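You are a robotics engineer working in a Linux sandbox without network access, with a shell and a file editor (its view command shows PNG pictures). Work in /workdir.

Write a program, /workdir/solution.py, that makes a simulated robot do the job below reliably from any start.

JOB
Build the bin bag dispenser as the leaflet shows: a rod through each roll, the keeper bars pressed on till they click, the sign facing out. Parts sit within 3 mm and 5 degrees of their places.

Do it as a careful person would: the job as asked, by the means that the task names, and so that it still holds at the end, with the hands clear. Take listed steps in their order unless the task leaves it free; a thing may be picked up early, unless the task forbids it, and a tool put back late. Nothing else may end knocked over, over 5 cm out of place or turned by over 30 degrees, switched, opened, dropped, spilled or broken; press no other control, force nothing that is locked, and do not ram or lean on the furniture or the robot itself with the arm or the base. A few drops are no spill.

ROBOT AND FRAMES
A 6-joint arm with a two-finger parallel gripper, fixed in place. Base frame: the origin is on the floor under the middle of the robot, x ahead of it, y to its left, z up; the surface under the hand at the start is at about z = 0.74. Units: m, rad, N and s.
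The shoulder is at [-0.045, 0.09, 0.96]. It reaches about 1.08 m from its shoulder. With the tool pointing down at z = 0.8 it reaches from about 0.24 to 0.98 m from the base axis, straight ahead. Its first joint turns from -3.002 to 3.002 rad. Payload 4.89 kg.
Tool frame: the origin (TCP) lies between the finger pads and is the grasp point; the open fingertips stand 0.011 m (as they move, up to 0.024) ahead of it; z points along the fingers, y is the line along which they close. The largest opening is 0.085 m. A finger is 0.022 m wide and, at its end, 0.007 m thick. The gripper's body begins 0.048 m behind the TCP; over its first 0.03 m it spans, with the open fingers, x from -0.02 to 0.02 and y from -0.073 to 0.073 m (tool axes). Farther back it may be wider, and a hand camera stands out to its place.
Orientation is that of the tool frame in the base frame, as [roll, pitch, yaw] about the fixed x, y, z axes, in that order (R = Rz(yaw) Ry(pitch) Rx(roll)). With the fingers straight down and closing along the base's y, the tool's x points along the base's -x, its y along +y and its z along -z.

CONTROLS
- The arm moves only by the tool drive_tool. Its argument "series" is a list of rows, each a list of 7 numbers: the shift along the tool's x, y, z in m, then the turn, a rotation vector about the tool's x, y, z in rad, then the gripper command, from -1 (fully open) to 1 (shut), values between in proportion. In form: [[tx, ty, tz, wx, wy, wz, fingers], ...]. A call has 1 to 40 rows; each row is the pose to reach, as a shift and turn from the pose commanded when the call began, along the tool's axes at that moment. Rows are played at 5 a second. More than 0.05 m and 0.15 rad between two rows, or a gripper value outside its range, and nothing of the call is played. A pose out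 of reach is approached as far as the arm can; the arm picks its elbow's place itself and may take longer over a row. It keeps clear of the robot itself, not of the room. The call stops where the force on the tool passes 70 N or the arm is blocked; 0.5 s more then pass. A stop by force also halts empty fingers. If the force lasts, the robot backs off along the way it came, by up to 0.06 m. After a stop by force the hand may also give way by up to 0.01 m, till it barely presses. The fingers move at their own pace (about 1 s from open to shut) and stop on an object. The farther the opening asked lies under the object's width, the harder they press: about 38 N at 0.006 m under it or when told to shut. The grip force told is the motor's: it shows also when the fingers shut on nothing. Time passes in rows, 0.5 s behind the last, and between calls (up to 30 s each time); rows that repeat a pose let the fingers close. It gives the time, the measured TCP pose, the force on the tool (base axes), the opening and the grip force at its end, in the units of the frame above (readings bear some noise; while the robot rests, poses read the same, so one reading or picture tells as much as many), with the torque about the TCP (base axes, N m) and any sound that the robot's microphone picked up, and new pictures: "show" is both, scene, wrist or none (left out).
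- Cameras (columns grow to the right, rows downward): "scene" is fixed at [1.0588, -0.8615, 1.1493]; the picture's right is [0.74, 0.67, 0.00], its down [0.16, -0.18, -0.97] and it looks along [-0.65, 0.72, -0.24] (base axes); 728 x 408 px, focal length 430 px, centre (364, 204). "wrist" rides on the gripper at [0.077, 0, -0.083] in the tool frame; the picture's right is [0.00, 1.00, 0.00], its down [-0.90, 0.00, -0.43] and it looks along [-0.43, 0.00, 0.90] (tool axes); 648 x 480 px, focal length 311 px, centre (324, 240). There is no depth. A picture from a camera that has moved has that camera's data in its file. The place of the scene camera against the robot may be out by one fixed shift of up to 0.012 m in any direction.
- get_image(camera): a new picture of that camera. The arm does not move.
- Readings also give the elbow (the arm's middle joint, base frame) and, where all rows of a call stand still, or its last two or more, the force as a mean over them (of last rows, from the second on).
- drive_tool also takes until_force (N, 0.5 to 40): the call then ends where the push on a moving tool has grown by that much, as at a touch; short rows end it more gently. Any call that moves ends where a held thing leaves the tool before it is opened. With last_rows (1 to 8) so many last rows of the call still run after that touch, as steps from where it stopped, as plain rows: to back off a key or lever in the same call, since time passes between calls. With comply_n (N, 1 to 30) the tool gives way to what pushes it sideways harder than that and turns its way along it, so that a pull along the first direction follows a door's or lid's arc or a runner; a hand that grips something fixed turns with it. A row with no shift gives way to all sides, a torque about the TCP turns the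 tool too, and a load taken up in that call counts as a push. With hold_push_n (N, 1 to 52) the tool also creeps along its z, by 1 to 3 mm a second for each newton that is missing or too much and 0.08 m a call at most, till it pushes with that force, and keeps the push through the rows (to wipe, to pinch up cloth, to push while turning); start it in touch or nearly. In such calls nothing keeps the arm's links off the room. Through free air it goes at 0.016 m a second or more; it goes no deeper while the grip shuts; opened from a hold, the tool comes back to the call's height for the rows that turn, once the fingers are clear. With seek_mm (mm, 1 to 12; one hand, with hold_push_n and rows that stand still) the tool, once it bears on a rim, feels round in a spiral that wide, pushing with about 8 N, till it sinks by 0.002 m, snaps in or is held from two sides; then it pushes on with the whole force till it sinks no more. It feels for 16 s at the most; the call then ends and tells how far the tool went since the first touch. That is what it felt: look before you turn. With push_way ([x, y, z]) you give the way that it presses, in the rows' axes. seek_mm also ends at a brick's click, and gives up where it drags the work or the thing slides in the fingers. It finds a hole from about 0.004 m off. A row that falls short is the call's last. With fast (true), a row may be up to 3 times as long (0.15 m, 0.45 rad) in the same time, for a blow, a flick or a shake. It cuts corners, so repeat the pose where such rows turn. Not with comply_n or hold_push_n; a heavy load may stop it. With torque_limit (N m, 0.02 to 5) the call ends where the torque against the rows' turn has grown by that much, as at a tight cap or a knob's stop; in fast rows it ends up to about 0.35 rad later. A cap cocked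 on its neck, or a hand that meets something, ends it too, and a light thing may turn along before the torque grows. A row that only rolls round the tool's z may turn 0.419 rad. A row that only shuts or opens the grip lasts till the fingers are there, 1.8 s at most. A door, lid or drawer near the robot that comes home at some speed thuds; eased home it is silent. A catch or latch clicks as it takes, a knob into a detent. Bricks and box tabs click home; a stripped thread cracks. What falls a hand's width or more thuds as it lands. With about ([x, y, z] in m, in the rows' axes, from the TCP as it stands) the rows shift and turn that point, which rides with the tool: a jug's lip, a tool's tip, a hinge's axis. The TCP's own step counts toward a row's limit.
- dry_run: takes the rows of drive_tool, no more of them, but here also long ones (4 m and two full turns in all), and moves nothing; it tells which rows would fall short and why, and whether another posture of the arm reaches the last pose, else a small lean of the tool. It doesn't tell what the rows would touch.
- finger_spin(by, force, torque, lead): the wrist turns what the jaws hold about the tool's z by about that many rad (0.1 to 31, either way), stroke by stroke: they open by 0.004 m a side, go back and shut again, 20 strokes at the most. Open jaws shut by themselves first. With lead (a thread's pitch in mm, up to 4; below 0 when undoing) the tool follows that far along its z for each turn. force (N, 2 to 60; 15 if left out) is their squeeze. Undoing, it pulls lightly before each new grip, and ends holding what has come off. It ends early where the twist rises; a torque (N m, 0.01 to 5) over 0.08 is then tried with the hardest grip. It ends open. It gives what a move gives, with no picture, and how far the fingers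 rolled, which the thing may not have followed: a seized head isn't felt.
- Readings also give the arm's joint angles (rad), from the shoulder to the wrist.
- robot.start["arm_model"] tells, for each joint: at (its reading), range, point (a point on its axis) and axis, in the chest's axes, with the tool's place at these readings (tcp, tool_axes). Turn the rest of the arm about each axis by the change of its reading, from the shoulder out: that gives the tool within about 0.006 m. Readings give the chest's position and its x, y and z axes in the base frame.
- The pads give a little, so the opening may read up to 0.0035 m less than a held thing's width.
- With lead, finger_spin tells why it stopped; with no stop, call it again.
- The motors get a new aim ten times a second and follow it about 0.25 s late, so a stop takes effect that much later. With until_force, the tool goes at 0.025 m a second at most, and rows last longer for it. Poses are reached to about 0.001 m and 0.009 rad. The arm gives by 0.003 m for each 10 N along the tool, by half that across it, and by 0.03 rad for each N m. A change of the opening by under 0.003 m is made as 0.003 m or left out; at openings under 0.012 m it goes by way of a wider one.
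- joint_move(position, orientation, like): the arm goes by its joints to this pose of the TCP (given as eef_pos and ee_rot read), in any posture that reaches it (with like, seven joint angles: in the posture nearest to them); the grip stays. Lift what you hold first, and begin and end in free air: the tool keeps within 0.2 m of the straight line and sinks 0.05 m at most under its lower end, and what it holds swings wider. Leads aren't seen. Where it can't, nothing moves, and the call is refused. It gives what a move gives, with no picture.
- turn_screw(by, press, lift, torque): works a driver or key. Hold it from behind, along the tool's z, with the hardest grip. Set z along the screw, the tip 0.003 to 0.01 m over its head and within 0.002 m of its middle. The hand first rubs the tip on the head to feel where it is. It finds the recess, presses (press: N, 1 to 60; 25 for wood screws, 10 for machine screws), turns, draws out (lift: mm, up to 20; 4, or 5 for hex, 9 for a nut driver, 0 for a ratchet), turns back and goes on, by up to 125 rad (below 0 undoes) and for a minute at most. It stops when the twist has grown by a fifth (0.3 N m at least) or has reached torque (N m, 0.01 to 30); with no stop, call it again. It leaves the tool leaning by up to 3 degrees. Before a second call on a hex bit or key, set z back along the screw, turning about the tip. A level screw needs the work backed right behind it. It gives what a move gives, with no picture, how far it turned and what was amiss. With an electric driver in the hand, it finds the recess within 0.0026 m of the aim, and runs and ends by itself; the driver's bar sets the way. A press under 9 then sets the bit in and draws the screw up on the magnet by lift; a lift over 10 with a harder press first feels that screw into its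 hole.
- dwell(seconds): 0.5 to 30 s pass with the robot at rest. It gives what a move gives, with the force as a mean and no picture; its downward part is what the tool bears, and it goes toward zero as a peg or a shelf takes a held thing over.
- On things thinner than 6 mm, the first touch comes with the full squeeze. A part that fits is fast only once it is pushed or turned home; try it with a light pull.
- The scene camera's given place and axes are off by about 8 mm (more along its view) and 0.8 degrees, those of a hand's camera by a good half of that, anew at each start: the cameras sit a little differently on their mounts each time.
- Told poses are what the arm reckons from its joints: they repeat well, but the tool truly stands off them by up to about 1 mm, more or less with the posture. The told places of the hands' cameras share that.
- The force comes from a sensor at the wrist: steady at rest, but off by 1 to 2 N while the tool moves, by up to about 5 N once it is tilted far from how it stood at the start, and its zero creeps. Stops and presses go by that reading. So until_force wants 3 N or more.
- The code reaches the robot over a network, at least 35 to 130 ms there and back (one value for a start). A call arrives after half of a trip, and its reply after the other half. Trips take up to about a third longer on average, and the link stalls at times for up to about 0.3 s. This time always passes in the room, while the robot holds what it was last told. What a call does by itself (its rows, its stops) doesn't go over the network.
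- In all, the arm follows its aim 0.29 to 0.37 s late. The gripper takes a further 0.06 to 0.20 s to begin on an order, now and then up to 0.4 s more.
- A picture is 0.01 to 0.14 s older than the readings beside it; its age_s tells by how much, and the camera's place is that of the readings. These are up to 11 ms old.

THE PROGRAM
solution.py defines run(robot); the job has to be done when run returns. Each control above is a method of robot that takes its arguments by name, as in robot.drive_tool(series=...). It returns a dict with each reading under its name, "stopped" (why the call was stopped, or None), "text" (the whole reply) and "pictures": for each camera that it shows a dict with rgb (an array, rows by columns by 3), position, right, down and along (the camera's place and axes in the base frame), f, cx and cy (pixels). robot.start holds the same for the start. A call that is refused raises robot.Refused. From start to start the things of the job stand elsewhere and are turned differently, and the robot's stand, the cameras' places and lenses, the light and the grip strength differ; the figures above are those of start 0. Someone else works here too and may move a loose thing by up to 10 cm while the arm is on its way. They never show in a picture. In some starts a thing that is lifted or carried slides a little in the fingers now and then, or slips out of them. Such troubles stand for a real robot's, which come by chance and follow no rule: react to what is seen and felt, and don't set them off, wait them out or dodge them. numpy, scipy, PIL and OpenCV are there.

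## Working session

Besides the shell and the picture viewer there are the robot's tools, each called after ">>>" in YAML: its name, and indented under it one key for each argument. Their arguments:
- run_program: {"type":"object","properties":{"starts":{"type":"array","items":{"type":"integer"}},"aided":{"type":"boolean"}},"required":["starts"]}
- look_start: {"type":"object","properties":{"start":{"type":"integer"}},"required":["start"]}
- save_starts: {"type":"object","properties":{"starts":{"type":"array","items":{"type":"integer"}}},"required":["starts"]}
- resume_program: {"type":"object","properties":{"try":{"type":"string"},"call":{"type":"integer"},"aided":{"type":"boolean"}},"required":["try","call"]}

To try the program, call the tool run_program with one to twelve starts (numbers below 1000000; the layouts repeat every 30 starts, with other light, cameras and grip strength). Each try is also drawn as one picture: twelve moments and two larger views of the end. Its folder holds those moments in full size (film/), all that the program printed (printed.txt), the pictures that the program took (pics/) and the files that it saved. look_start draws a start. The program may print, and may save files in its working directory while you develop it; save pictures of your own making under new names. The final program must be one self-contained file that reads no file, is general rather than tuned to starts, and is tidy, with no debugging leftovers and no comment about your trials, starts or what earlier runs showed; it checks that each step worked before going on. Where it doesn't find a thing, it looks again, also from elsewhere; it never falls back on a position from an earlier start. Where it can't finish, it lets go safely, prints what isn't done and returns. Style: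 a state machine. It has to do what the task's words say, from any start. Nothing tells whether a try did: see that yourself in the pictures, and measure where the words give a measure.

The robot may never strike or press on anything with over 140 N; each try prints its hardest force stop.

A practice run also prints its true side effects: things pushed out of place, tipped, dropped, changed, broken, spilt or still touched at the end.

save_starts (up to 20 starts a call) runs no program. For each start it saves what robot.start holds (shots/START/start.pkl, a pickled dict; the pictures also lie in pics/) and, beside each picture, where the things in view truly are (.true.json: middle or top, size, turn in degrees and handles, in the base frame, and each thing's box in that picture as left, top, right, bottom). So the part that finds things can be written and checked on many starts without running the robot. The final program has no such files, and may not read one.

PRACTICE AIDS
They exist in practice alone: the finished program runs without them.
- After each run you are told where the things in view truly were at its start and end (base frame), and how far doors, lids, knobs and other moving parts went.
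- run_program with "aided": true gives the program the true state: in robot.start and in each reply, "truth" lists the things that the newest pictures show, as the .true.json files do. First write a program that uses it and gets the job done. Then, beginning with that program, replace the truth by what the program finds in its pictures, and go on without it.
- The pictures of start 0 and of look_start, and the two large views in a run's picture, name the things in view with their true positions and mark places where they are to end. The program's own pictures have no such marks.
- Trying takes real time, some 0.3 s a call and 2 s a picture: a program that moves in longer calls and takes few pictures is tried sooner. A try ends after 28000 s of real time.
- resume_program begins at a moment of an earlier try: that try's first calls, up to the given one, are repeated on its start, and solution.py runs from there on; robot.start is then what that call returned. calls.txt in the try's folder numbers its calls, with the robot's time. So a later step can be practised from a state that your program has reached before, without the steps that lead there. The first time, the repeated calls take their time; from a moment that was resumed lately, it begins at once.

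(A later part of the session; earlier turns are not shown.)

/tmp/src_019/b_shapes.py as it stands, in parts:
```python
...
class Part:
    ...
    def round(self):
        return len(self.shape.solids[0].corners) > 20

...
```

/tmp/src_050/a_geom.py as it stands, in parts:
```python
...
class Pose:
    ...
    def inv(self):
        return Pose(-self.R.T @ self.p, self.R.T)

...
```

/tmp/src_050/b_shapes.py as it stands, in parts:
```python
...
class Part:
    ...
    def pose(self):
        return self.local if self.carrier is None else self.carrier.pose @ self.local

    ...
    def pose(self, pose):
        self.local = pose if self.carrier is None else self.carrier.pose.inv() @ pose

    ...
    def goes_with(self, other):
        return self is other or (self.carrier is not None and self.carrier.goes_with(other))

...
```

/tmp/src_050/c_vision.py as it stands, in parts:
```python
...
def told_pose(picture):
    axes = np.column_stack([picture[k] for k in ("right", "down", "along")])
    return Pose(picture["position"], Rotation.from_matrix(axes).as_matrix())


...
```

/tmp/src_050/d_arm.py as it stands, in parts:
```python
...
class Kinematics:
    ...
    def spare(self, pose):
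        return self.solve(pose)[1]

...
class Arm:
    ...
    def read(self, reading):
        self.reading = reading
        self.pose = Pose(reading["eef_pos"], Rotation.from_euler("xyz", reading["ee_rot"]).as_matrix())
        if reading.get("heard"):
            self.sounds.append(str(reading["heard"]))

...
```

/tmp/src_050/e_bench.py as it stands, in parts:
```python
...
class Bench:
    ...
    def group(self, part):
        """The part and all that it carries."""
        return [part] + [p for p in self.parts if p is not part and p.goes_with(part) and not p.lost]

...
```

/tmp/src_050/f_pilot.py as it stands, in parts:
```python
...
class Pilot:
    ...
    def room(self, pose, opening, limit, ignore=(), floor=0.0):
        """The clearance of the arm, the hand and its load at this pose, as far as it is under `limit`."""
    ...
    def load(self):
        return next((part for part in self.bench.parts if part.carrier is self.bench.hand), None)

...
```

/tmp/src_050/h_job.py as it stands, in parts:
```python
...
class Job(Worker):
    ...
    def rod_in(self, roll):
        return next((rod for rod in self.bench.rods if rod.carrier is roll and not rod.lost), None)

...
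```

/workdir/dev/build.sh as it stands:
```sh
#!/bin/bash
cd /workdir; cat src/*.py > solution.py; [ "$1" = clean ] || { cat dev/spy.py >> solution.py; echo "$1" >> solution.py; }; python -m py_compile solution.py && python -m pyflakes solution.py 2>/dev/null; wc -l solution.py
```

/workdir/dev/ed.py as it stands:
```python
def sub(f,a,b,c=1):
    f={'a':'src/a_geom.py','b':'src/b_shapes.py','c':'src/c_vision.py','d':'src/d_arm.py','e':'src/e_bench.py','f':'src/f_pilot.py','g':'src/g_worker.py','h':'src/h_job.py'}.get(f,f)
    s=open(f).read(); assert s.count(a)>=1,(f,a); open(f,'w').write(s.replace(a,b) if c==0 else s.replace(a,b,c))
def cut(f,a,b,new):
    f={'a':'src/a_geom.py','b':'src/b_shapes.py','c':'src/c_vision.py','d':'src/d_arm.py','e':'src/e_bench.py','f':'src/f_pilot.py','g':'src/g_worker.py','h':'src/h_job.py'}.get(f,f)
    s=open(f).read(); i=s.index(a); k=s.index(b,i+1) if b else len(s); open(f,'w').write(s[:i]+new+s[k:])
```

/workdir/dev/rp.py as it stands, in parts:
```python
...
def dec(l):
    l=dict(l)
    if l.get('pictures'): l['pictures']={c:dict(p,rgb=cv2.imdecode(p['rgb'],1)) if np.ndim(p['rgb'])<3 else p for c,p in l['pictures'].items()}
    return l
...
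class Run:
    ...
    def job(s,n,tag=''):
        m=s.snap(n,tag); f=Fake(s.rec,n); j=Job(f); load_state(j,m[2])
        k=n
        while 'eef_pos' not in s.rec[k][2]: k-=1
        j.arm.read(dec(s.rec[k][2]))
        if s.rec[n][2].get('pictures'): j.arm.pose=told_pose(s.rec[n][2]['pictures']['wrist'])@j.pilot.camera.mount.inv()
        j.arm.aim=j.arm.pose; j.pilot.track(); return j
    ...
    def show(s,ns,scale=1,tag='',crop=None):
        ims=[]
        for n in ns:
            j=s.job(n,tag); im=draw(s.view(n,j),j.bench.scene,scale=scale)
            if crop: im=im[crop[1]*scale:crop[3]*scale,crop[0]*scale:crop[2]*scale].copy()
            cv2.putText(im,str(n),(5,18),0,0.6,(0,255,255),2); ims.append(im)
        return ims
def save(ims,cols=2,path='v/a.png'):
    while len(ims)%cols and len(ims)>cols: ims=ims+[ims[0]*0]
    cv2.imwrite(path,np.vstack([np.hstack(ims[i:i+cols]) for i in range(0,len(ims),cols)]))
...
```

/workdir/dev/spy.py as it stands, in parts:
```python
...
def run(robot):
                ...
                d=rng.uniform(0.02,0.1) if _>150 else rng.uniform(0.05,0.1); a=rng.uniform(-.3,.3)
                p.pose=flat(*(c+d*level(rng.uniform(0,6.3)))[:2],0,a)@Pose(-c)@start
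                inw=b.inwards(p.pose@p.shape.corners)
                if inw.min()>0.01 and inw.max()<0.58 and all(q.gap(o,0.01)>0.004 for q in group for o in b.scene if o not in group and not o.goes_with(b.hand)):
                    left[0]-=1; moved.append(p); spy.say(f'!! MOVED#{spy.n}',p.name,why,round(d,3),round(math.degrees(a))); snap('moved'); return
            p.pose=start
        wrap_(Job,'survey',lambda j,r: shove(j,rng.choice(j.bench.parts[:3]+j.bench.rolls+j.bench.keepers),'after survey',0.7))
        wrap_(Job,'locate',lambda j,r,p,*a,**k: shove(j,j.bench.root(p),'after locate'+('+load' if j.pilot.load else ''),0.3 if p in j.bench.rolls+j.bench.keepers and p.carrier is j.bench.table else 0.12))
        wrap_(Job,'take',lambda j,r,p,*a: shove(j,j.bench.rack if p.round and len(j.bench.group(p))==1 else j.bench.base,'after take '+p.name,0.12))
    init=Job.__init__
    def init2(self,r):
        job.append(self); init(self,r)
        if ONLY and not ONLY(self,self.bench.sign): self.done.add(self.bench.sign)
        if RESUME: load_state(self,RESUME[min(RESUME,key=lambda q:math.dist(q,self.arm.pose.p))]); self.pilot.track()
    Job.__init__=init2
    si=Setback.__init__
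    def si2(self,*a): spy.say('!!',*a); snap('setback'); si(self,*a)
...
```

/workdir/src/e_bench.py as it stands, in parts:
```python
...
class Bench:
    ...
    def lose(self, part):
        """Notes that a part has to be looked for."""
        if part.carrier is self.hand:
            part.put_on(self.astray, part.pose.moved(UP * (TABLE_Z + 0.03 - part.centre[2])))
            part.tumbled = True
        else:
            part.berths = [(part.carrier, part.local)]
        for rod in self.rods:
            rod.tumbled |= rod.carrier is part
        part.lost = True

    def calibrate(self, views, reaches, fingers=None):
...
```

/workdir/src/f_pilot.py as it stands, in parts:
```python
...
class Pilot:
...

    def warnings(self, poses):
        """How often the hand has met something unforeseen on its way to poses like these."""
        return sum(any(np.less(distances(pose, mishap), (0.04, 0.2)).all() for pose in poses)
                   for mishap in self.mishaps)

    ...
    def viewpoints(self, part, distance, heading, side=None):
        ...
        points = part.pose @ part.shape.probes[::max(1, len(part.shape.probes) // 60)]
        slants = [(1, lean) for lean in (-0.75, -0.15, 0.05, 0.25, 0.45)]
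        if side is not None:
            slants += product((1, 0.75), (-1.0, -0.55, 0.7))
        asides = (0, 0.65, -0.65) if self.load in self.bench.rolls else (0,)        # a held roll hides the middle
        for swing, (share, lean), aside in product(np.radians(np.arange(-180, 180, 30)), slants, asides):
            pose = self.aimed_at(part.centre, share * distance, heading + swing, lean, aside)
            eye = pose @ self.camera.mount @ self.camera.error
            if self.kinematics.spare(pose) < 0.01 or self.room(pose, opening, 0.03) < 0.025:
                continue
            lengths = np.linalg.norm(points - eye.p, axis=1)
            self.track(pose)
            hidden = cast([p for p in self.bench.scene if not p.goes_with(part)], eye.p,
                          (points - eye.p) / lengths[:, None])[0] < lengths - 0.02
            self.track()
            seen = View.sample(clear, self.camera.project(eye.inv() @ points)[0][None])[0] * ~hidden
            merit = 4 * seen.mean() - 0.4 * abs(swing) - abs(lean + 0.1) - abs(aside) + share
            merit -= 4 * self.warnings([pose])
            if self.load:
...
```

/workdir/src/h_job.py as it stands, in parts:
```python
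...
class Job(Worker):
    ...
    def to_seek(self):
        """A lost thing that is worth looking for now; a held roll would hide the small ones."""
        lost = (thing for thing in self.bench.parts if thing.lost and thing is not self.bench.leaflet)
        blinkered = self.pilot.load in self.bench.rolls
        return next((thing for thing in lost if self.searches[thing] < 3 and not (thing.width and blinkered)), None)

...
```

```bash
cd /workdir; dev/lg 52_260 520 640
```

```text
  find#525 base True 51/62/72 [0.403 0.398 0.753]
== HANG 525 t 1272.1 cpu 325
  load#527 green roll 57/91/90 [4.4, 0.2, 12.5] pitch 1.7 slope -1.6 err [-1.0, -4.2, -0.4] tilt 90
  one#527 base True [0.84, 0.67, 0.93] err [0.3, 0.5, 0.6] tilt 0
  load#529 green roll 60/52/86 [7.3, -0.2, 13.0] pitch 1.8 slope -0.1 err [0.5, -7.0, -0.7] tilt 92
  one#529 base True [0.78, 0.42, 0.94] err [0.3, 0.4, 0.6] tilt 0
    .531 t=1311.5 9r 5 [0.416, 0.3999, 0.8102] F[-0.2, -0.2, -2.0] o=0.0511
    .532 t=1314.0 7r 4 [0.4155, 0.3997, 0.7988] F[-0.6, -0.3, -1.7] o=0.0507 TOUCH 7
== TRIM 535 t 1318.0 cpu 335
  seen#537 base True 89/67/96 err [0.7, 0.9, 0.6] tilt 0
    .539 t=1329.3 10r 4 [0.316, 0.5129, 0.8087] F[-0.8, -0.3, -0.5] o=0.0
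    .540 t=1330.8 4r 8 [0.3253, 0.5016, 0.809] F[-0.5, 0.1, -0.9] o=0.0
  pushrod#543 True at 2.3
    .545 t=1345.0 10r 4 [0.5056, 0.2997, 0.8092] F[-0.1, -0.6, -0.5] o=0.0
    .546 t=1346.4 3r 8 [0.4983, 0.308, 0.8093] F[0.0, -0.3, -0.9] o=0.0
  pushrod#549 True at 3.1
  seen#551 base True 88/63/96 err [0.3, 0.3, 0.6] tilt 0
  seen#551 green roll False 52/12/89 err [-1.2, -9.8, 11.1] tilt 96
  seen#551 green roll False 52/12/89 err [-1.2, -9.8, 11.1] tilt 96
  seen#553 base True 85/90/94 err [0.2, 0.6, 0.6] tilt 0
  seen#553 green roll False 39/9/89 err [1.5, -10.0, 11.1] tilt 96
  seen#553 green roll False 39/9/89 err [1.5, -10.0, 11.1] tilt 96
!! the green roll is not where it was
== SEEK 553 t 1357.4 cpu 338
  find#561 green roll False  [0.    0.    0.823]
  seen#561 base True 83/76/92 err [0.4, 0.6, 0.6] tilt 0
  seen#561 rod rest True 87/77/57 err [0.4, -0.1, 0.6] tilt 0
  fallen#561 rod True heap [0.165 0.607 0.751] [-0.    0.04  1.  ] err [2.5, 1.8, 1.2] tilt 88
  fallen#561 green roll True heap [0.417 0.401 0.783] [0.08 0.08 0.99] err [-0.2, 0.8, 2.4] tilt 96
== LAY 561 t 1377.3 cpu 351
  seen#565 green roll True 61/79/98 err [1.1, 0.2, 5.1] tilt 96
  grip green roll [0.004 0.    0.008] [ 0.25  0.24 -0.94] cpu 352
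  one#567 green roll False [0.35, 0.11, 0.94] err [1.1, 0.2, 5.1] tilt 96
  seen#571 green roll True 59/82/98 err [0.8, 0.3, 4.0] tilt 96
  one#573 green roll False [0.36, 0.09, 0.95] err [0.8, 0.3, 4.0] tilt 96
    .575 t=1418.8 8r 7 [0.4142, 0.3984, 0.7934] F[0.1, -0.3, -0.3] o=0.0699
  load#579 green roll 78/62/95 [0.6, -0.2, 12.1] pitch -6.3 slope 6.0 err [-0.0, -0.9, 0.2] tilt 96
  load#581 green roll 83/56/95 [0.5, -0.0, 12.8] pitch -6.2 slope -0.3 err [0.4, -0.5, 0.4] tilt 90
  one#581 plate rack True [1.0, 0.89, 0.79] err [-0.1, 1.0, 0.6] tilt 0
    .583 t=1444.9 11r 4.5 [0.4848, 0.1915, 0.7948] F[-0.4, 0.0, -1.6] o=0.0517 TOUCH 11
  seen#588 plate rack True 100/100/80 err [0.8, 0.9, 0.6] tilt 0
  seen#588 green roll True 93/93/99 err [0.6, 1.1, 0.4] tilt 90
== THREAD 588 t 1451.2 cpu 367
    .596 t=1466.0 8r 7 [0.1225, 0.6231, 0.7682] F[-0.1, 0.1, -0.5] o=0.022
    .629 t=1498.5 16r 4 [0.1219, 0.6241, 0.7783] F[-0.6, -0.5, -1.0] o=0.0116
    .630 t=1501.9 13r 3 [0.1213, 0.6232, 0.7683] F[-0.2, 0.0, 0.2] o=0.0116 TOUCH 13
VERDICT 10 side 0.1, side 1.3, rod 322.1(-318.0), black 371.0(-253.0), green 225.9(207.4), rod 317.3(-312.3), blue 0.1(-0.1), colour 275.6, keeper 251.8, keeper 324.7
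```

```bash
cd /workdir; grep -n "threaded" src/b_shapes.py src/a_geom.py; cat > /tmp/t1.py <<'E'
exec(open('dev/rp.py').read().split("if __name__")[0])
for name,lo,hi in (('52_260',470,530),('52_256',0,0)):
    r=Run(name)
    if not hi:
        import re
        for l in open(r.dir+'/log.txt'):
            if l.startswith(('!!','==')): print(l.strip()[:100])
        continue
    for n in range(lo,hi):
        l=r.rec[n][2]
        if not l.get('pictures'): continue
        ts=l.get('truth') or []
        p=told_pose(dec(l)['pictures']['wrist'])
        j=r.job(n); load=j.pilot.load
        if not load: continue
        sl=(j.arm.pose@load.local).R[2,1]
        rods=[t for t in ts if t['name']=='rod']
        c=(j.arm.pose@load.local)
        print(n,load.name,'slope %.2f'%sl,[(c.inv()@np.array(t['centre'])*1000).round(0).tolist() for t in rods if np.linalg.norm(c.p-t['centre'])<0.15])
E
python /tmp/t1.py
```

```text
src/b_shapes.py:257:    def threaded(self):
487 green roll slope 0.00 [[1.0, -0.0, -6.0]]
490 green roll slope 0.01 [[0.0, -1.0, -6.0]]
492 green roll slope -0.14 [[1.0, -1.0, -6.0]]
493 green roll slope -0.15 [[1.0, 0.0, -5.0]]
495 green roll slope 0.34 []
497 green roll slope 0.34 []
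499 green roll slope 0.34 []
501 green roll slope 0.34 []
503 green roll slope 0.34 []
505 green roll slope 0.33 []
507 green roll slope 0.34 []
509 green roll slope 0.34 []
511 green roll slope -0.15 []
513 green roll slope -0.15 []
515 green roll slope -0.15 []
517 green roll slope -0.15 []
519 green roll slope 0.30 []
521 green roll slope 0.30 []
523 green roll slope 0.29 []
525 green roll slope 0.29 []
527 green roll slope -0.03 [[-72.0, 7.0, -127.0]]
529 green roll slope -0.00 [[-72.0, 3.0, -67.0]]
== SURVEY 0 t 0 cpu 1
== PLATE 24 t 39.1 cpu 37
!! MOVED#24 black roll after survey 0.065 -2
!! MOVED#26 plate rack after locate 0.098 -7
!! no longer in its place: plate rack
== SEEK 30 t 80.0 cpu 38
== PLATE 38 t 99.1 cpu 40
== PLATE 58 t 129.9 cpu 41
== PLATE 60 t 133.7 cpu 42
== PLATE 80 t 164.2 cpu 44
== LAY 82 t 168.2 cpu 45
!! no longer in its place: black roll
== SEEK 84 t 172.7 cpu 46
== LAY 92 t 192.0 cpu 52
== THREAD 111 t 245.6 cpu 63
!! MOVED#113 rod rest after locate 0.064 13
!! no longer in its place: rod rest
== SEEK 117 t 255.6 cpu 63
== THREAD 125 t 275.0 cpu 66
== CENTRE 151 t 324.0 cpu 72
== HANG 161 t 352.3 cpu 73
!! MOVED#171 base after take blue roll 0.083 -6
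!! no longer in its place: base
== SEEK 176 t 383.4 cpu 87
== HANG 208 t 464.8 cpu 111
!! there is no rod in the blue roll
== SEEK 223 t 504.8 cpu 117
== SEEK 231 t 524.8 cpu 124
== SEEK 263 t 599.8 cpu 137
== SEEK 295 t 672.4 cpu 149
== THREAD 327 t 743.2 cpu 162
== CENTRE 355 t 802.4 cpu 168
!! MOVED#357 plate rack after locate 0.067 7
!! no longer in its place: plate rack
== SEEK 367 t 832.7 cpu 170
== HANG 375 t 851.7 cpu 173
!! there is no rod in the blue roll
== LAY 395 t 900.9 cpu 196
== SEEK 404 t 930.7 cpu 205
== CENTRE 412 t 950.0 cpu 208
== HANG 422 t 983.8 cpu 209
== TRIM 442 t 1024.7 cpu 223
== LAY 458 t 1061.4 cpu 225
== THREAD 477 t 1106.2 cpu 234
== CENTRE 503 t 1152.2 cpu 239
== HANG 513 t 1180.7 cpu 240
== TRIM 533 t 1221.5 cpu 254
== LAY 549 t 1258.1 cpu 256
== THREAD 568 t 1299.6 cpu 263
!! the part has slipped out of the fingers
== SEEK 582 t 1321.7 cpu 265
== THREAD 590 t 1340.0 cpu 268
== CENTRE 618 t 1391.8 cpu 272
== HANG 628 t 1420.1 cpu 274
== TRIM 648 t 1456.0 cpu 283
== KEEPER 664 t 1492.2 cpu 285
!! MOVED#668 keeper bar after locate 0.074 -1
!! no longer in its place: keeper bar
== SEEK 672 t 1507.4 cpu 286
== KEEPER 680 t 1526.0 cpu 290
== KEEPER 701 t 1572.7 cpu 293
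== SIGN 722 t 1606.9 cpu 296
== SIGN 746 t 1648.8 cpu 299
== INSPECT 748 t 1652.6 cpu 301
```

```bash
cd /workdir; dev/lg 52_257 425 455; grep MOVED runs/052_start257/log.txt; echo; dev/lg 52_261 580 606; grep MOVED runs/052_start261/log.txt
```

```text
    .425 t=981.3 3r 8 [0.479, 0.3644, 0.8085] F[0.4, 0.0, 0.3] o=0.0
  pushrod#428 True at 0.6
  seen#430 base True 52/76/85 err [-0.5, -0.4, 0.2] tilt 0
  seen#430 black roll True 60/49/66 err [0.4, -0.4, -0.3] tilt 90
== KEEPER 430 t 989.6 cpu 208
  seen#432 base True 56/70/84 err [-0.3, -0.7, 0.2] tilt 0
  seen#434 keeper bar True 100/100/88 err [0.8, -0.5, 0.4] tilt 0
  one#436 keeper bar True [1.0, 1.0, 0.93] err [0.3, -0.8, 0.4] tilt 0
    .438 t=1003.5 8r 7 [0.6895, 0.1575, 0.7797] F[-0.3, 0.6, 1.6] o=0.0317 TOUCH 8
!! the fingers met something on the way down to the keeper bar
== KEEPER 440 t 1006.5 cpu 209
  seen#442 base True 58/73/84 err [-0.5, -0.3, 0.2] tilt 0
  gone ['keeper bar']
!! no longer in its place: keeper bar
== SEEK 444 t 1015.8 cpu 210
  find#452 keeper bar True 93/100/82 [0.717 0.227 0.748]
  fallen#452 keeper bar True table [0.717 0.227 0.748] [0. 0. 1.] err [0.3, -0.3, 0.4] tilt 0
== KEEPER 452 t 1035.3 cpu 215
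  seen#454 base True 63/69/84 err [-0.5, -0.5, 0.2] tilt 0
  seen#456 keeper bar True 100/100/90 err [-0.1, -0.2, 0.4] tilt 0
!! MOVED#24 base after survey 0.06 -10
!! MOVED#77 base after take side plate 0.06 0
!! MOVED#106 blue roll after locate 0.095 15
!! MOVED#126 plate rack after take blue roll 0.062 5
!! MOVED#152 rod rest after locate 0.074 17
!! MOVED#238 green roll after locate 0.085 13

    .581 t=1374.9 13r 30 [0.3944, 0.5765, 0.8356] F[0.3, 0.4, 2.7] o=0.0161 heard:snap TOUCH 13
== KEEPER 584 t 1378.8 cpu 324
  seen#586 base True 60/66/91 err [-1.2, 0.2, -0.0] tilt 0
  seen#588 keeper bar True 100/100/86 err [-0.8, 0.4, 0.2] tilt 0
  one#590 keeper bar True [1.0, 1.0, 0.68] err [-1.0, 0.6, 0.2] tilt 0
    .592 t=1394.1 8r 7 [0.7611, 0.2645, 0.779] F[0.1, 0.1, 1.9] o=0.0324 TOUCH 8
!! the fingers met something on the way down to the keeper bar
== KEEPER 594 t 1396.9 cpu 325
  seen#596 base True 60/69/92 err [-1.1, -0.1, -0.0] tilt 0
  gone ['keeper bar']
!! no longer in its place: keeper bar
== SEEK 598 t 1407.8 cpu 326
  find#606 keeper bar True 99/98/81 [0.773 0.326 0.748]
  fallen#606 keeper bar True table [0.773 0.326 0.748] [0. 0. 1.] err [-1.8, 0.4, 0.2] tilt 0
== KEEPER 606 t 1426.8 cpu 331
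!! MOVED#24 plate rack after survey 0.06 -9
!! MOVED#68 base after take side plate 0.051 3
!! MOVED#144 plate rack after take rod 0.058 -15
!! MOVED#310 black roll after locate 0.068 -6
!! MOVED#341 rod rest after locate 0.096 -7
!! MOVED#410 plate rack after locate 0.098 -8
```

```bash
cd /workdir; cat > /tmp/t2.py <<'E'
exec(open('dev/rp.py').read().split("if __name__")[0])
ims=[]
for name,n in (('52_257',438),('52_261',592)):
    r=Run(name)
    ks=[k for k in range(n-6,n+10) if r.rec[k][2].get('pictures')]
    a=[k for k in ks if k<n][-1]; b=[k for k in ks if k>n][0]
    print(name,ks,r.rec[n][2]['stopped'])
    ims+=r.show([a,b])
save(ims)
E
python /tmp/t2.py
```

```text
52_257 [432, 434, 436, 442, 444, 446] stopped in row 8: the force on the tool changed by as much as was asked; the commanded pose now lies on the row's line, as far along as the tool got
52_261 [586, 588, 590, 596, 598, 600] stopped in row 8: the force on the tool changed by as much as was asked; the commanded pose now lies on the row's line, as far along as the tool got
```

View /workdir/v/a.png

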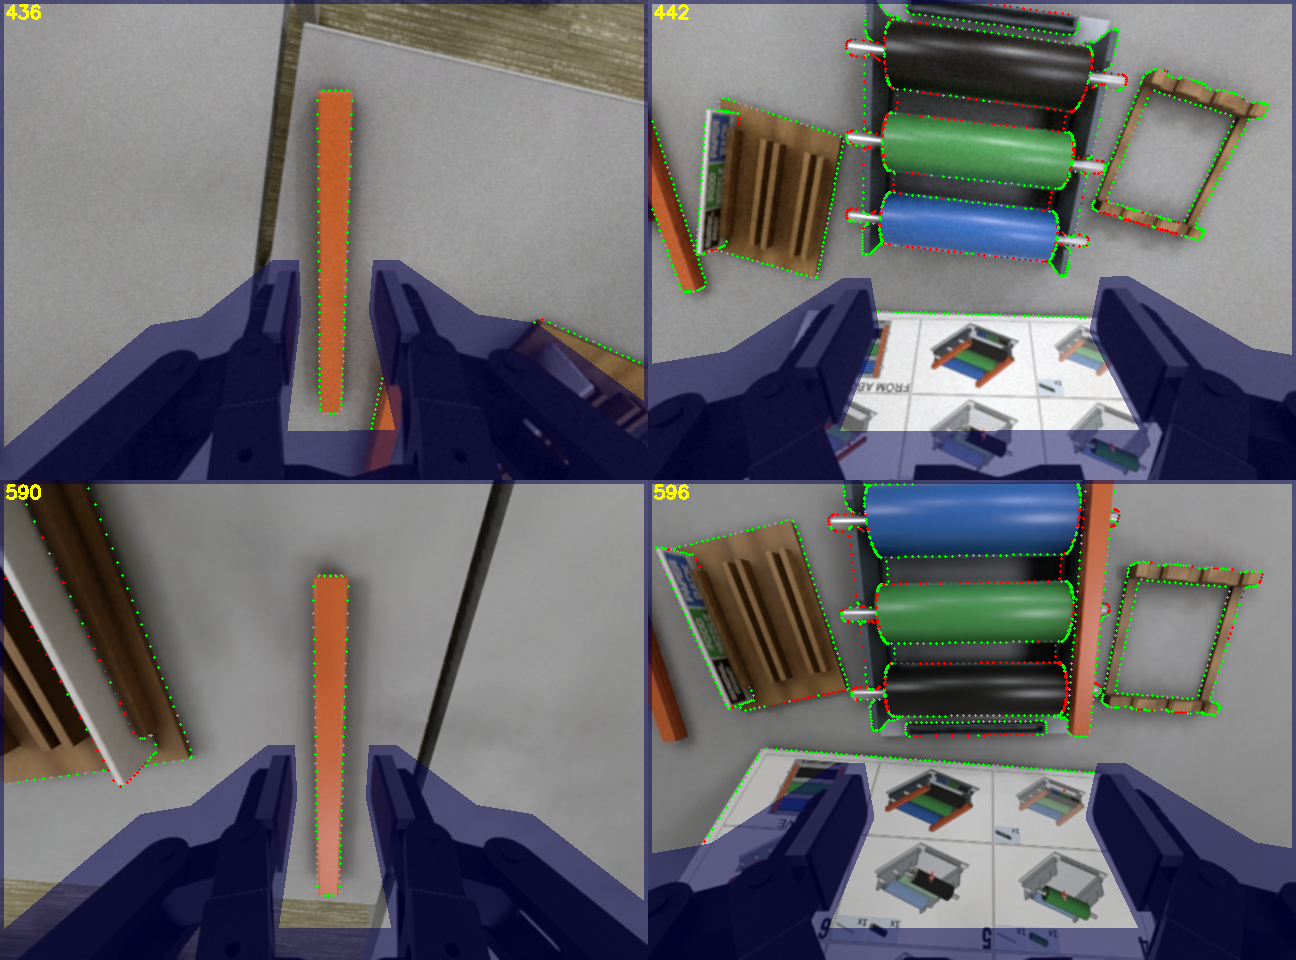

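```bash
cd /workdir; cat > /tmp/t2.py <<'E'
exec(open('dev/rp.py').read().split("if __name__")[0])
for name,n in (('52_257',438),('52_261',592)):
    r=Run(name)
    for k in range(n-6,n+24):
        nm,kw,l=r.rec[k]
        if l.get('pictures'):
            print(k,'pic',[(np.round(t['centre'],3).tolist(),t['yaw'],t['tilt']) for t in l.get('truth') or [] if t['name']=='keeper bar'])
        elif abs(k-n)<3: print(k,nm,l['t'],l['eef_pos'],l['ee_rot'],l['ft_force'],l['opening'],l['stopped'],len(kw['series']),np.round(kw['series'][-1],4).tolist())
E
python /tmp/t2.py; cat runs/052_start257/printed.txt | tail -30
```

```text
432 pic [([0.741, 0.316, 0.748], -38.0, 0), ([0.709, 0.186, 0.748], -34.0, 0)]
434 pic [([0.741, 0.316, 0.748], -38.0, 0), ([0.709, 0.186, 0.748], -34.0, 0)]
436 pic [([0.741, 0.316, 0.748], -38.0, 0), ([0.709, 0.186, 0.748], -34.0, 0)]
437 drive_tool 1001.3 [0.6895, 0.1576, 0.7998] [-3.141, -0.003, -2.159] [0.3, 0.3, 0.7] 0.0317 None 4 [-0.0003, -0.0005, 0.03, -0.0001, -0.0007, 0.001, 0.2471]
438 drive_tool 1003.5 [0.6895, 0.1575, 0.7797] [3.14, -0.003, -2.159] [-0.3, 0.6, 1.6] 0.0317 stopped in row 8: the force on the tool changed by as much as was asked; the commanded pose now lies on the row's line, as far along as the tool got 8 [0.0002, 0.0, 0.03, -0.0001, -0.0007, 0.001, 0.2471]
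439 drive_tool 1004.9 [0.6893, 0.1575, 0.8092] [-3.141, -0.003, -2.159] [-0.3, 0.5, -0.2] 0.0317 None 3 [0.0, -0.0, -0.03, 0.0, -0.0, 0.0, 0.2471]
440 drive_tool 1006.5 [0.6896, 0.1576, 0.8395] [-3.141, -0.003, -2.159] [0.1, 0.1, 0.1] 0.0317 None 4 [0.0002, -0.0, -0.0301, -0.0001, -0.0007, 0.0009, 0.2471]
442 pic [([0.741, 0.316, 0.748], -38.0, 0), ([0.717, 0.227, 0.748], -32.0, 0)]
444 pic [([0.741, 0.316, 0.748], -38.0, 0), ([0.717, 0.227, 0.748], -32.0, 0)]
446 pic [([0.741, 0.316, 0.748], -38.0, 0), ([0.717, 0.227, 0.748], -32.0, 0)]
448 pic [([0.741, 0.316, 0.748], -38.0, 0), ([0.717, 0.227, 0.748], -32.0, 0)]
450 pic [([0.741, 0.316, 0.748], -38.0, 0), ([0.717, 0.227, 0.748], -32.0, 0)]
452 pic [([0.741, 0.316, 0.748], -38.0, 0), ([0.717, 0.227, 0.748], -32.0, 0)]
454 pic [([0.741, 0.316, 0.748], -38.0, 0), ([0.717, 0.227, 0.748], -32.0, 0)]
456 pic [([0.741, 0.316, 0.748], -38.0, 0), ([0.717, 0.227, 0.748], -32.0, 0)]
458 pic [([0.741, 0.316, 0.748], -38.0, 0), ([0.717, 0.227, 0.748], -32.0, 0)]
586 pic [([0.418, 0.605, 0.815], 139.0, 0), ([0.738, 0.237, 0.748], -39.0, 0)]
588 pic [([0.418, 0.605, 0.815], 139.0, 0), ([0.738, 0.237, 0.748], -39.0, 0)]
590 pic [([0.418, 0.605, 0.815], 139.0, 0), ([0.738, 0.237, 0.748], -39.0, 0)]
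591 drive_tool 1392.0 [0.7609, 0.2644, 0.7991] [-3.141, 0.0, 0.89] [-0.4, 0.8, 1.4] 0.0324 None 4 [-0.0003, 0.0002, 0.0299, -0.0001, -0.0, -0.0005, 0.2471]
592 drive_tool 1394.1 [0.7611, 0.2645, 0.779] [-3.141, 0.0, 0.89] [0.1, 0.1, 1.9] 0.0324 stopped in row 8: the force on the tool changed by as much as was asked; the commanded pose now lies on the row's line, as far along as the tool got 8 [-0.0001, 0.0001, 0.0299, -0.0001, -0.0, -0.0004, 0.2471]
593 drive_tool 1395.4 [0.761, 0.2644, 0.8095] [-3.141, -0.002, 0.89] [-0.9, 0.4, 0.7] 0.0324 None 3 [0.0, 0.0, -0.03, 0.0, 0.0, 0.0, 0.2471]
594 drive_tool 1396.9 [0.7613, 0.2636, 0.8386] [-3.141, 0.0, 0.89] [0.4, 0.6, 0.8] 0.0324 None 4 [-0.0001, 0.0001, -0.0299, -0.0001, -0.0005, -0.0003, 0.2471]
596 pic [([0.418, 0.605, 0.815], 139.0, 0), ([0.772, 0.328, 0.748], -40.0, 0)]
598 pic [([0.418, 0.605, 0.815], 139.0, 0), ([0.772, 0.328, 0.748], -40.0, 0)]
600 pic [([0.418, 0.605, 0.815], 139.0, 0), ([0.772, 0.328, 0.748], -40.0, 0)]
602 pic [([0.418, 0.605, 0.815], 139.0, 0), ([0.772, 0.328, 0.748], -40.0, 0)]
604 pic [([0.418, 0.605, 0.815], 139.0, 0), ([0.772, 0.328, 0.748], -40.0, 0)]
606 pic [([0.418, 0.605, 0.815], 139.0, 0), ([0.772, 0.328, 0.748], -40.0, 0)]
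608 pic [([0.418, 0.605, 0.815], 139.0, 0), ([0.772, 0.328, 0.748], -40.0, 0)]
610 pic [([0.418, 0.605, 0.815], 139.0, 0), ([0.772, 0.328, 0.748], -40.0, 0)]
612 pic [([0.418, 0.605, 0.815], 139.0, 0), ([0.772, 0.328, 0.748], -40.0, 0)]
Setback while trying to stand a side plate in its channel: the base is not where it was.
Setback while trying to lay a roll in the rack: no longer in its place: blue roll.
Setback while trying to lay a roll in the rack: the plate rack is not where it was.
Setback while trying to thread a rod into the roll: no longer in its place: rod rest.
Setback while trying to lay a roll in the rack: no longer in its place: green roll.
Setback while trying to press a keeper bar on: the fingers met something on the way down to the keeper bar.
Setback while trying to press a keeper bar on: no longer in its place: keeper bar.
The dispenser is built.
```

```bash
cd /workdir; cat src/d_arm.py; sed -n 235,290p src/b_shapes.py; python - <<'E'
exec(open('dev/rp.py').read().split("if __name__")[0])
r=Run('52_261')
for k in range(120,127):
    nm,kw,l=r.rec[k]; print(k,nm,l.get('stopped'),l.get('opening'),l.get('ft_force'))
E
dev/lg 52_261 112 132
```

```text
# ---------------------------------------------------------------- the arm

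class Setback(Exception):
    """A step did not work as it should."""


class Kinematics:
    """The arm in its elbow-up posture: what it reaches, and where its links are then."""

    UPPER, FORE, SIDE, WRIST, TOOL = 0.425, 0.392, 0.134, 0.1, 0.242
    LINK_RADIUS = 0.06
    MAST = (-0.17, -0.16)
    ROLL_LIMIT = 2.99

    def __init__(self, start):
        self.origin = vec(*start["chest position"]) + (0.06, 0.0, 0.0)

    def solve(self, pose):
        """Returns the last joint's angle, the reach to spare and the joints from the elbow on."""
        z = pose.R[:, 2]
        wrist = pose.p - self.TOOL * z - self.origin
        swing = heading_of(wrist) - math.asin(min(1.0, self.SIDE / max(math.hypot(*wrist[:2]), 1e-6)))
        out, side = level(swing), level(swing + math.pi / 2)
        link = unit(np.cross(z, side))
        roll = math.atan2(np.cross(-link, pose.R[:, 0]) @ z, -link @ pose.R[:, 0])
        fore_end = wrist - self.WRIST * link - self.SIDE * side
        reach = np.linalg.norm(fore_end)
        lift = math.atan2(fore_end[2], fore_end @ out) + math.acos(
            min(1.0, (reach ** 2 + self.UPPER ** 2 - self.FORE ** 2) / (2 * reach * self.UPPER)))
        elbow = self.UPPER * (out * math.cos(lift) + UP * math.sin(lift))
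        camera = pose.p + 0.08 * pose.R[:, 0] - 0.1 * z
        spare = min(self.UPPER + self.FORE - 0.006 - reach, reach - 0.17, fore_end @ out - 0.08,
                    0.85 - abs(z @ side), (self.ROLL_LIMIT - abs(roll)) / 8,
                    *(math.dist(point[:2], self.MAST) - 0.13 for point in (elbow, elbow + self.SIDE * side)),
                    *(math.dist(point[:2], self.origin[:2]) - 0.23 for point in (pose.p, camera)))
        joints = [elbow, fore_end, wrist - self.WRIST * link, wrist, wrist + 0.06 * z]
        return roll, spare, np.array(joints) + self.origin

    def spare(self, pose):
        return self.solve(pose)[1]

    def links(self, pose):
        joints = self.solve(pose)[2]
        return np.linspace(joints[:-1], joints[1:], 9).reshape(-1, 3)

    def with_roll(self, p, z, roll):
        """The pose at `p` that points along `z` with the last joint at `roll`."""
        x = unit(np.cross(level(heading_of(p) + math.pi / 2), z) + 1e-9)
        pose = Pose(p, np.column_stack([x, np.cross(z, x), z]))
        return pose @ Pose(R=turn(UP * (roll - self.solve(pose)[0])))

    def drawn_in(self, pose):
        """The pose shifted level, towards the middle of the arm's range, till the arm reaches it with ease."""
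        wrist = pose.p - self.TOOL * pose.R[:, 2] - self.origin
        way = level(heading_of(wrist)) * np.sign(0.5 - math.hypot(*wrist[:2]))
        roll = np.clip(self.solve(pose)[0], 0.06 - self.ROLL_LIMIT, self.ROLL_LIMIT - 0.06)
        for distance in np.arange(0, 0.3, 0.01):
            drawn = self.with_roll(pose.p + way * distance, pose.R[:, 2], roll) if distance else pose
            if self.spare(drawn) > 0.006:
                return drawn
        return pose

    def sweep(self, a, b, shortcut=0.0):
        """A way from a to b that swings round the arm's foot and turns the last joint within its range.

        Halfway, it is nearer to the foot by `shortcut`.
        """
        def polar(pose):
            wrist = pose.p - self.TOOL * pose.R[:, 2] - self.origin
            azimuth = heading_of(wrist)
            return np.r_[azimuth, math.hypot(*wrist[:2]), pose.p[2], self.solve(pose)[0],
                         turn(-UP * azimuth) @ pose.R[:, 2]]

        first, last = polar(a), polar(b)

        def way(s):
            azimuth, radius, height, roll, *z = first + s * (last - first)
            z = turn(UP * azimuth) @ unit(z)
            wrist = self.origin + level(azimuth) * (radius - shortcut * math.sin(math.pi * s))
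            return self.with_roll(np.r_[(wrist + self.TOOL * z)[:2], height], z, roll)

        return way


def straight(a, b):
    swing = rotvec_of(a.R.T @ b.R)
    return lambda s: Pose(a.p + s * (b.p - a.p), a.R @ turn(s * swing))


def distances(a, b):
    return np.linalg.norm(b.p - a.p), np.linalg.norm(rotvec_of(a.R.T @ b.R))


def steps(way, length=0.04):
    """Poses along a way, after its start, near enough to each other to be rows."""
    count = 1
    while True:
        poses = [way(k / count) for k in range(count + 1)]
        excess = (np.array([distances(a, b) for a, b in zip(poses, poses[1:])]) / (length, 0.14)).max()
        if excess <= 1 or count > 200:
            return poses[1:]
        count = math.ceil(count * min(excess, 8))


class Arm:
    """Drives the tool through poses given in the base frame; `aim` is the pose that was last commanded."""

    FULL_OPENING = 0.085

    def __init__(self, robot):
        self.robot, self.sounds = robot, []
        self.read(robot.start)
        self.aim, self.asked = self.pose, self.opening

    def read(self, reading):
        self.reading = reading
        self.pose = Pose(reading["eef_pos"], Rotation.from_euler("xyz", reading["ee_rot"]).as_matrix())
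        if reading.get("heard"):
            self.sounds.append(str(reading["heard"]))

    @property
    def opening(self):
        return self.reading["opening"]

    @property
    def force(self):
        return vec(*self.reading["ft_force"])

    def picture(self):
        return (self.reading.get("pictures") or {}).get("wrist") or \
            self.robot.get_image(camera="wrist")["pictures"]["wrist"]

    def play(self, poses, **options):
        """One call; tells whether all of its rows were played."""
        fingers = float(np.clip(1 - 2 * self.asked / self.FULL_OPENING, -1, 1))
        rows = [[*q.p.tolist(), *rotvec_of(q.R).tolist(), fingers] for q in (self.aim.inv() @ p for p in poses)]
        held = self.opening if self.asked == 0 and self.reading["gripper_force"] > 10 else 0.0
        try:
            self.read(self.robot.drive_tool(series=rows, **options))
        except self.robot.Refused as refusal:
            raise Setback(f"a move was refused ({refusal})") from refusal
        arrived = not self.reading["stopped"] and not any(key.startswith("out of reach") for key in self.reading)
        if arrived:
            self.aim = straight(poses[-1], self.pose)(0.25 if np.linalg.norm(self.force) < 3 else 0.0)
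        else:
            line = [straight(a, b)(s) for a, b in zip([self.aim] + poses, poses) for s in np.linspace(0, 1, 21)]
            self.aim = min(line, key=lambda pose: np.dot(distances(pose, self.pose), (1, 0.05)))
            if distances(self.aim, self.pose)[0] > 0.005:
                self.aim = self.pose
        if held > 0.002 and (self.opening < 0.4 * held or "left the tool" in str(self.reading["stopped"])):
            raise Setback("the part has slipped out of the fingers")
        return arrived

    def grip(self, opening):
        self.asked = opening
        self.play([self.aim])

    def follow(self, poses, rest=2, **options):
        rows = [row for a, b in zip([self.aim] + poses, poses) for row in steps(straight(a, b), 0.045)]
        rows += poses[-1:] * rest
        return all(self.play(rows[first:first + 40], **options) for first in range(0, len(rows), 40))

    def move(self, goal, length=0.02, **options):
        if not self.follow(steps(straight(self.aim, goal), length), **options):
            raise Setback("the arm was held up on its way")

    def feel(self, goal, force, length=0.004):
        """Goes slowly towards the pose; tells whether it got there without meeting that force."""
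        return self.follow(steps(straight(self.aim, goal), length), rest=0, until_force=force)
        self.carrier, self.local = carrier, local
        self.round = shape is not None and len(shape.solids[0].corners) > 20
        self.lost, self.tumbled = False, False
        self.home, self.berths = (carrier, local), []

    @property
    def pose(self):
        return self.local if self.carrier is None else self.carrier.pose @ self.local

    @pose.setter
    def pose(self, pose):
        self.local = pose if self.carrier is None else self.carrier.pose.inv() @ pose

    @property
    def centre(self):
        return self.pose @ self.shape.middle

    @property
    def known(self):
        return not self.lost and (self.carrier is None or self.carrier.known)

    @property
    def threaded(self):
        return self.round and self.carrier.round

    @property
    def on_end(self):
        return abs(self.pose.R[2, 1]) > 0.7

    @property
    def upended(self):
        return self.on_end and not self.round

    @property
    def foot(self):
        """The part's axes in the middle of its lower end."""
        return self.pose @ Pose(self.shape.middle - EYE[1] * math.copysign(self.shape.half[1], self.pose.R[2, 1]))

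    @property
    def plumb(self):
        """The pose of a flat part on end once its faces have been tipped upright about its foot."""
        foot = self.foot
        return foot @ flat(0, 0, 0, -math.atan(foot.R[2, 0] / foot.R[2, 1])) @ foot.inv() @ self.pose

    def lying(self, height):
        """The pose in which it lies on a level surface at this height, straight under its middle."""
        ahead = flat(*self.centre[:2], 0, heading_of(self.pose.R[:, 1]) - math.pi / 2)
        faces = [tilted(ahead, quarter * math.pi / 2) @ Pose(-self.shape.middle) for quarter in range(4)]
        return resting(self.shape, max(faces, key=lambda pose: np.sum(pose.R * self.pose.R)), height)

    def flipped(self, *rotvec):
        """The pose after a turn about its own middle and axes."""
        return self.pose @ Pose(self.shape.middle, turn(rotvec)) @ Pose(-self.shape.middle)

    def width_along(self, way):
        """What the fingers span along this one of its own directions; lengthwise, that is a side plate's tooth."""
120 drive_tool None 0.0221 [0.5, 0.0, 1.3]
121 drive_tool None 0.0115 [0.5, 0.1, 1.5]
122 drive_tool None 0.0048 [0.1, 0.0, 0.6]
123 drive_tool stopped in row 1: the held thing left the tool; the commanded pose is now the measured one 0.0 [0.1, -0.3, 0.4]
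124 drive_tool None 0.0101 [0.3, 0.0, 0.7]
125 drive_tool None 0.0101 [0.6, -0.4, 0.8]
126 drive_tool None 0.0101 [0.2, -0.2, 0.5]
  seen#114 plate rack True 98/100/78 err [1.5, -0.4, -0.0] tilt 0
  seen#114 blue roll True 100/100/95 err [0.8, -1.0, -0.2] tilt 90
== THREAD 114 t 255.4 cpu 77
  seen#116 rod rest True 59/32/71 err [0.7, 0.9, -0.0] tilt 0
  one#118 rod rest True [0.75, 0.61, 0.96] err [0.4, 0.7, -0.0] tilt 0
    .120 t=266.5 8r 7 [0.3208, 0.6765, 0.7719] F[0.5, 0.0, 1.3] o=0.0221
    .123 t=269.4 4r  [0.3208, 0.6762, 0.8019] F[0.1, -0.3, 0.4] o=0.0 STOP stopped in row 1: the held thing left the tool; the commande
!! the arm was held up on its way
== SEEK 126 t 273.2 cpu 78
```

```bash
cd /workdir; python - <<'E'
exec(open('dev/ed.py').read())
sub('d','''        if held > 0.002 and (self.opening < 0.4 * held or "left the tool" in str(self.reading["stopped"])):''',
'''        if "left the tool" in str(self.reading["stopped"]) or held > 0.002 and self.opening < 0.4 * held:''')
sub('e','''            rod.tumbled |= rod.carrier is part
        part.lost = True
''','''            rod.tumbled |= rod.carrier.goes_with(part)
        self.done.discard(part)
        part.lost = True
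''')
sub('h','''        """A lost thing that is worth looking for now; a held roll would hide the small ones."""
        lost = (thing for thing in self.bench.parts if thing.lost and thing is not self.bench.leaflet)
        blinkered = self.pilot.load in self.bench.rolls
''','''        """A lost thing that is worth looking for now; a held roll would hide the small ones, or spill its rod."""
        lost = (thing for thing in self.bench.parts if thing.lost and thing is not self.bench.leaflet)
        blinkered = self.pilot.load in self.bench.rolls
        if blinkered and self.rod_in(self.pilot.load):
            return None
''')
sub('f','''    def warnings(self, poses):''','''    def spills(self, pose):
        """Tells whether a rod might slide out of the held roll at this pose of the hand."""
        load = self.load
        return any(rod.carrier is load for rod in self.bench.rods) and abs((pose @ load.local).R[2, 1]) > 0.17

    def warnings(self, poses):''')
sub('f','''            if self.kinematics.spare(pose) < 0.01 or self.room(pose, opening, 0.03) < 0.025:
                continue
            lengths''','''            if self.spills(pose) or self.kinematics.spare(pose) < 0.01 or self.room(pose, opening, 0.03) < 0.025:
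                continue
            lengths''')
E
sed -n 290,325p src/b_shapes.py; grep -n "lose(" src/*.py
```

```text
        """What the fingers span along this one of its own directions; lengthwise, that is a side plate's tooth."""
        return self.width if self.round else (self.width, TOOTH, 2 * self.shape.half[2])[np.abs(way).argmax()]

    def put_on(self, carrier, pose=None):
        self.carrier, self.pose = carrier, pose or self.pose

    def goes_with(self, other):
        return self is other or (self.carrier is not None and self.carrier.goes_with(other))

    def gap(self, other, limit):
        """How near two parts come, as far as that is under `limit`."""
        there, own, others = other.pose.inv() @ self.pose, self.shape, other.shape
        if np.linalg.norm(there @ own.middle - others.middle) > own.radius + others.radius + limit:
            return limit
        return min(others.gap(there @ own.probes, limit), own.gap(there.inv() @ others.probes, limit))


def resting(shape, pose, height):
    """The pose shifted up or down till the shape's lowest corner is at this height."""
    return pose.moved(UP * (height - (pose @ shape.corners)[:, 2].min()))


def cast(parts, origin, rays):
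    """Distance to, paint of and normal of what each ray meets first."""
    depth, paint, facing = np.full(len(rays), np.inf), np.full(len(rays), NOTHING), np.zeros((len(rays), 3))
    origin = np.broadcast_to(origin, rays.shape)
    for part in parts:
        pose = part.pose
        start, way = pose.inv() @ origin, rays @ pose.R
        near = np.flatnonzero(np.linalg.norm(np.cross(part.shape.middle - start, way), axis=1) < part.shape.radius)
        for solid in part.shape.solids if len(near) else ():
            t, normal = solid.entry(start[near], way[near])
            first = t < depth[near]
            hit = near[first]
            depth[hit], paint[hit], facing[hit] = t[first], solid.paint, normal[first] @ pose.R.T
    return depth, paint, facing
src/e_bench.py:194:    def lose(self, part):
src/e_bench.py:256:            self.lose(rod)
src/g_worker.py:65:            self.bench.lose(thing)
src/g_worker.py:89:        bench.lose(missing)
src/g_worker.py:158:            self.bench.lose(part)
src/g_worker.py:246:        self.bench.lose(part)
src/h_job.py:696:            bench.lose(rod)
src/h_job.py:743:            bench.lose(load)
```

```bash
cd /workdir; ls runs/052_start256; grep -h "^MOVES=(" runs/052_start256/*.py 2>/dev/null; grep -h "MOVES=(" ~/.bash_history 2>/dev/null | tail -2; cat /tmp/bash_jobs.*/*/cmd 2>/dev/null | grep "MOVES=(" | tail -2; python - <<'E'
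exec(open('dev/ed.py').read())
# emulate the base's move while a threaded roll is carried more often
s=open('dev/spy.py').read()
a="'after take '+p.name,0.12))"
assert a in s
open('dev/spy.py','w').write(s.replace(a,"'after take '+p.name,1.0 if len(j.bench.group(p))>1 else 0.12))"))
E
dev/build.sh "MOVES=(7,5)"
```

```text
calls.txt
film
film.png
log.txt
pics
printed.txt
rec.pkl
solution.py
MOVES=(1,6)
2955 solution.py
```

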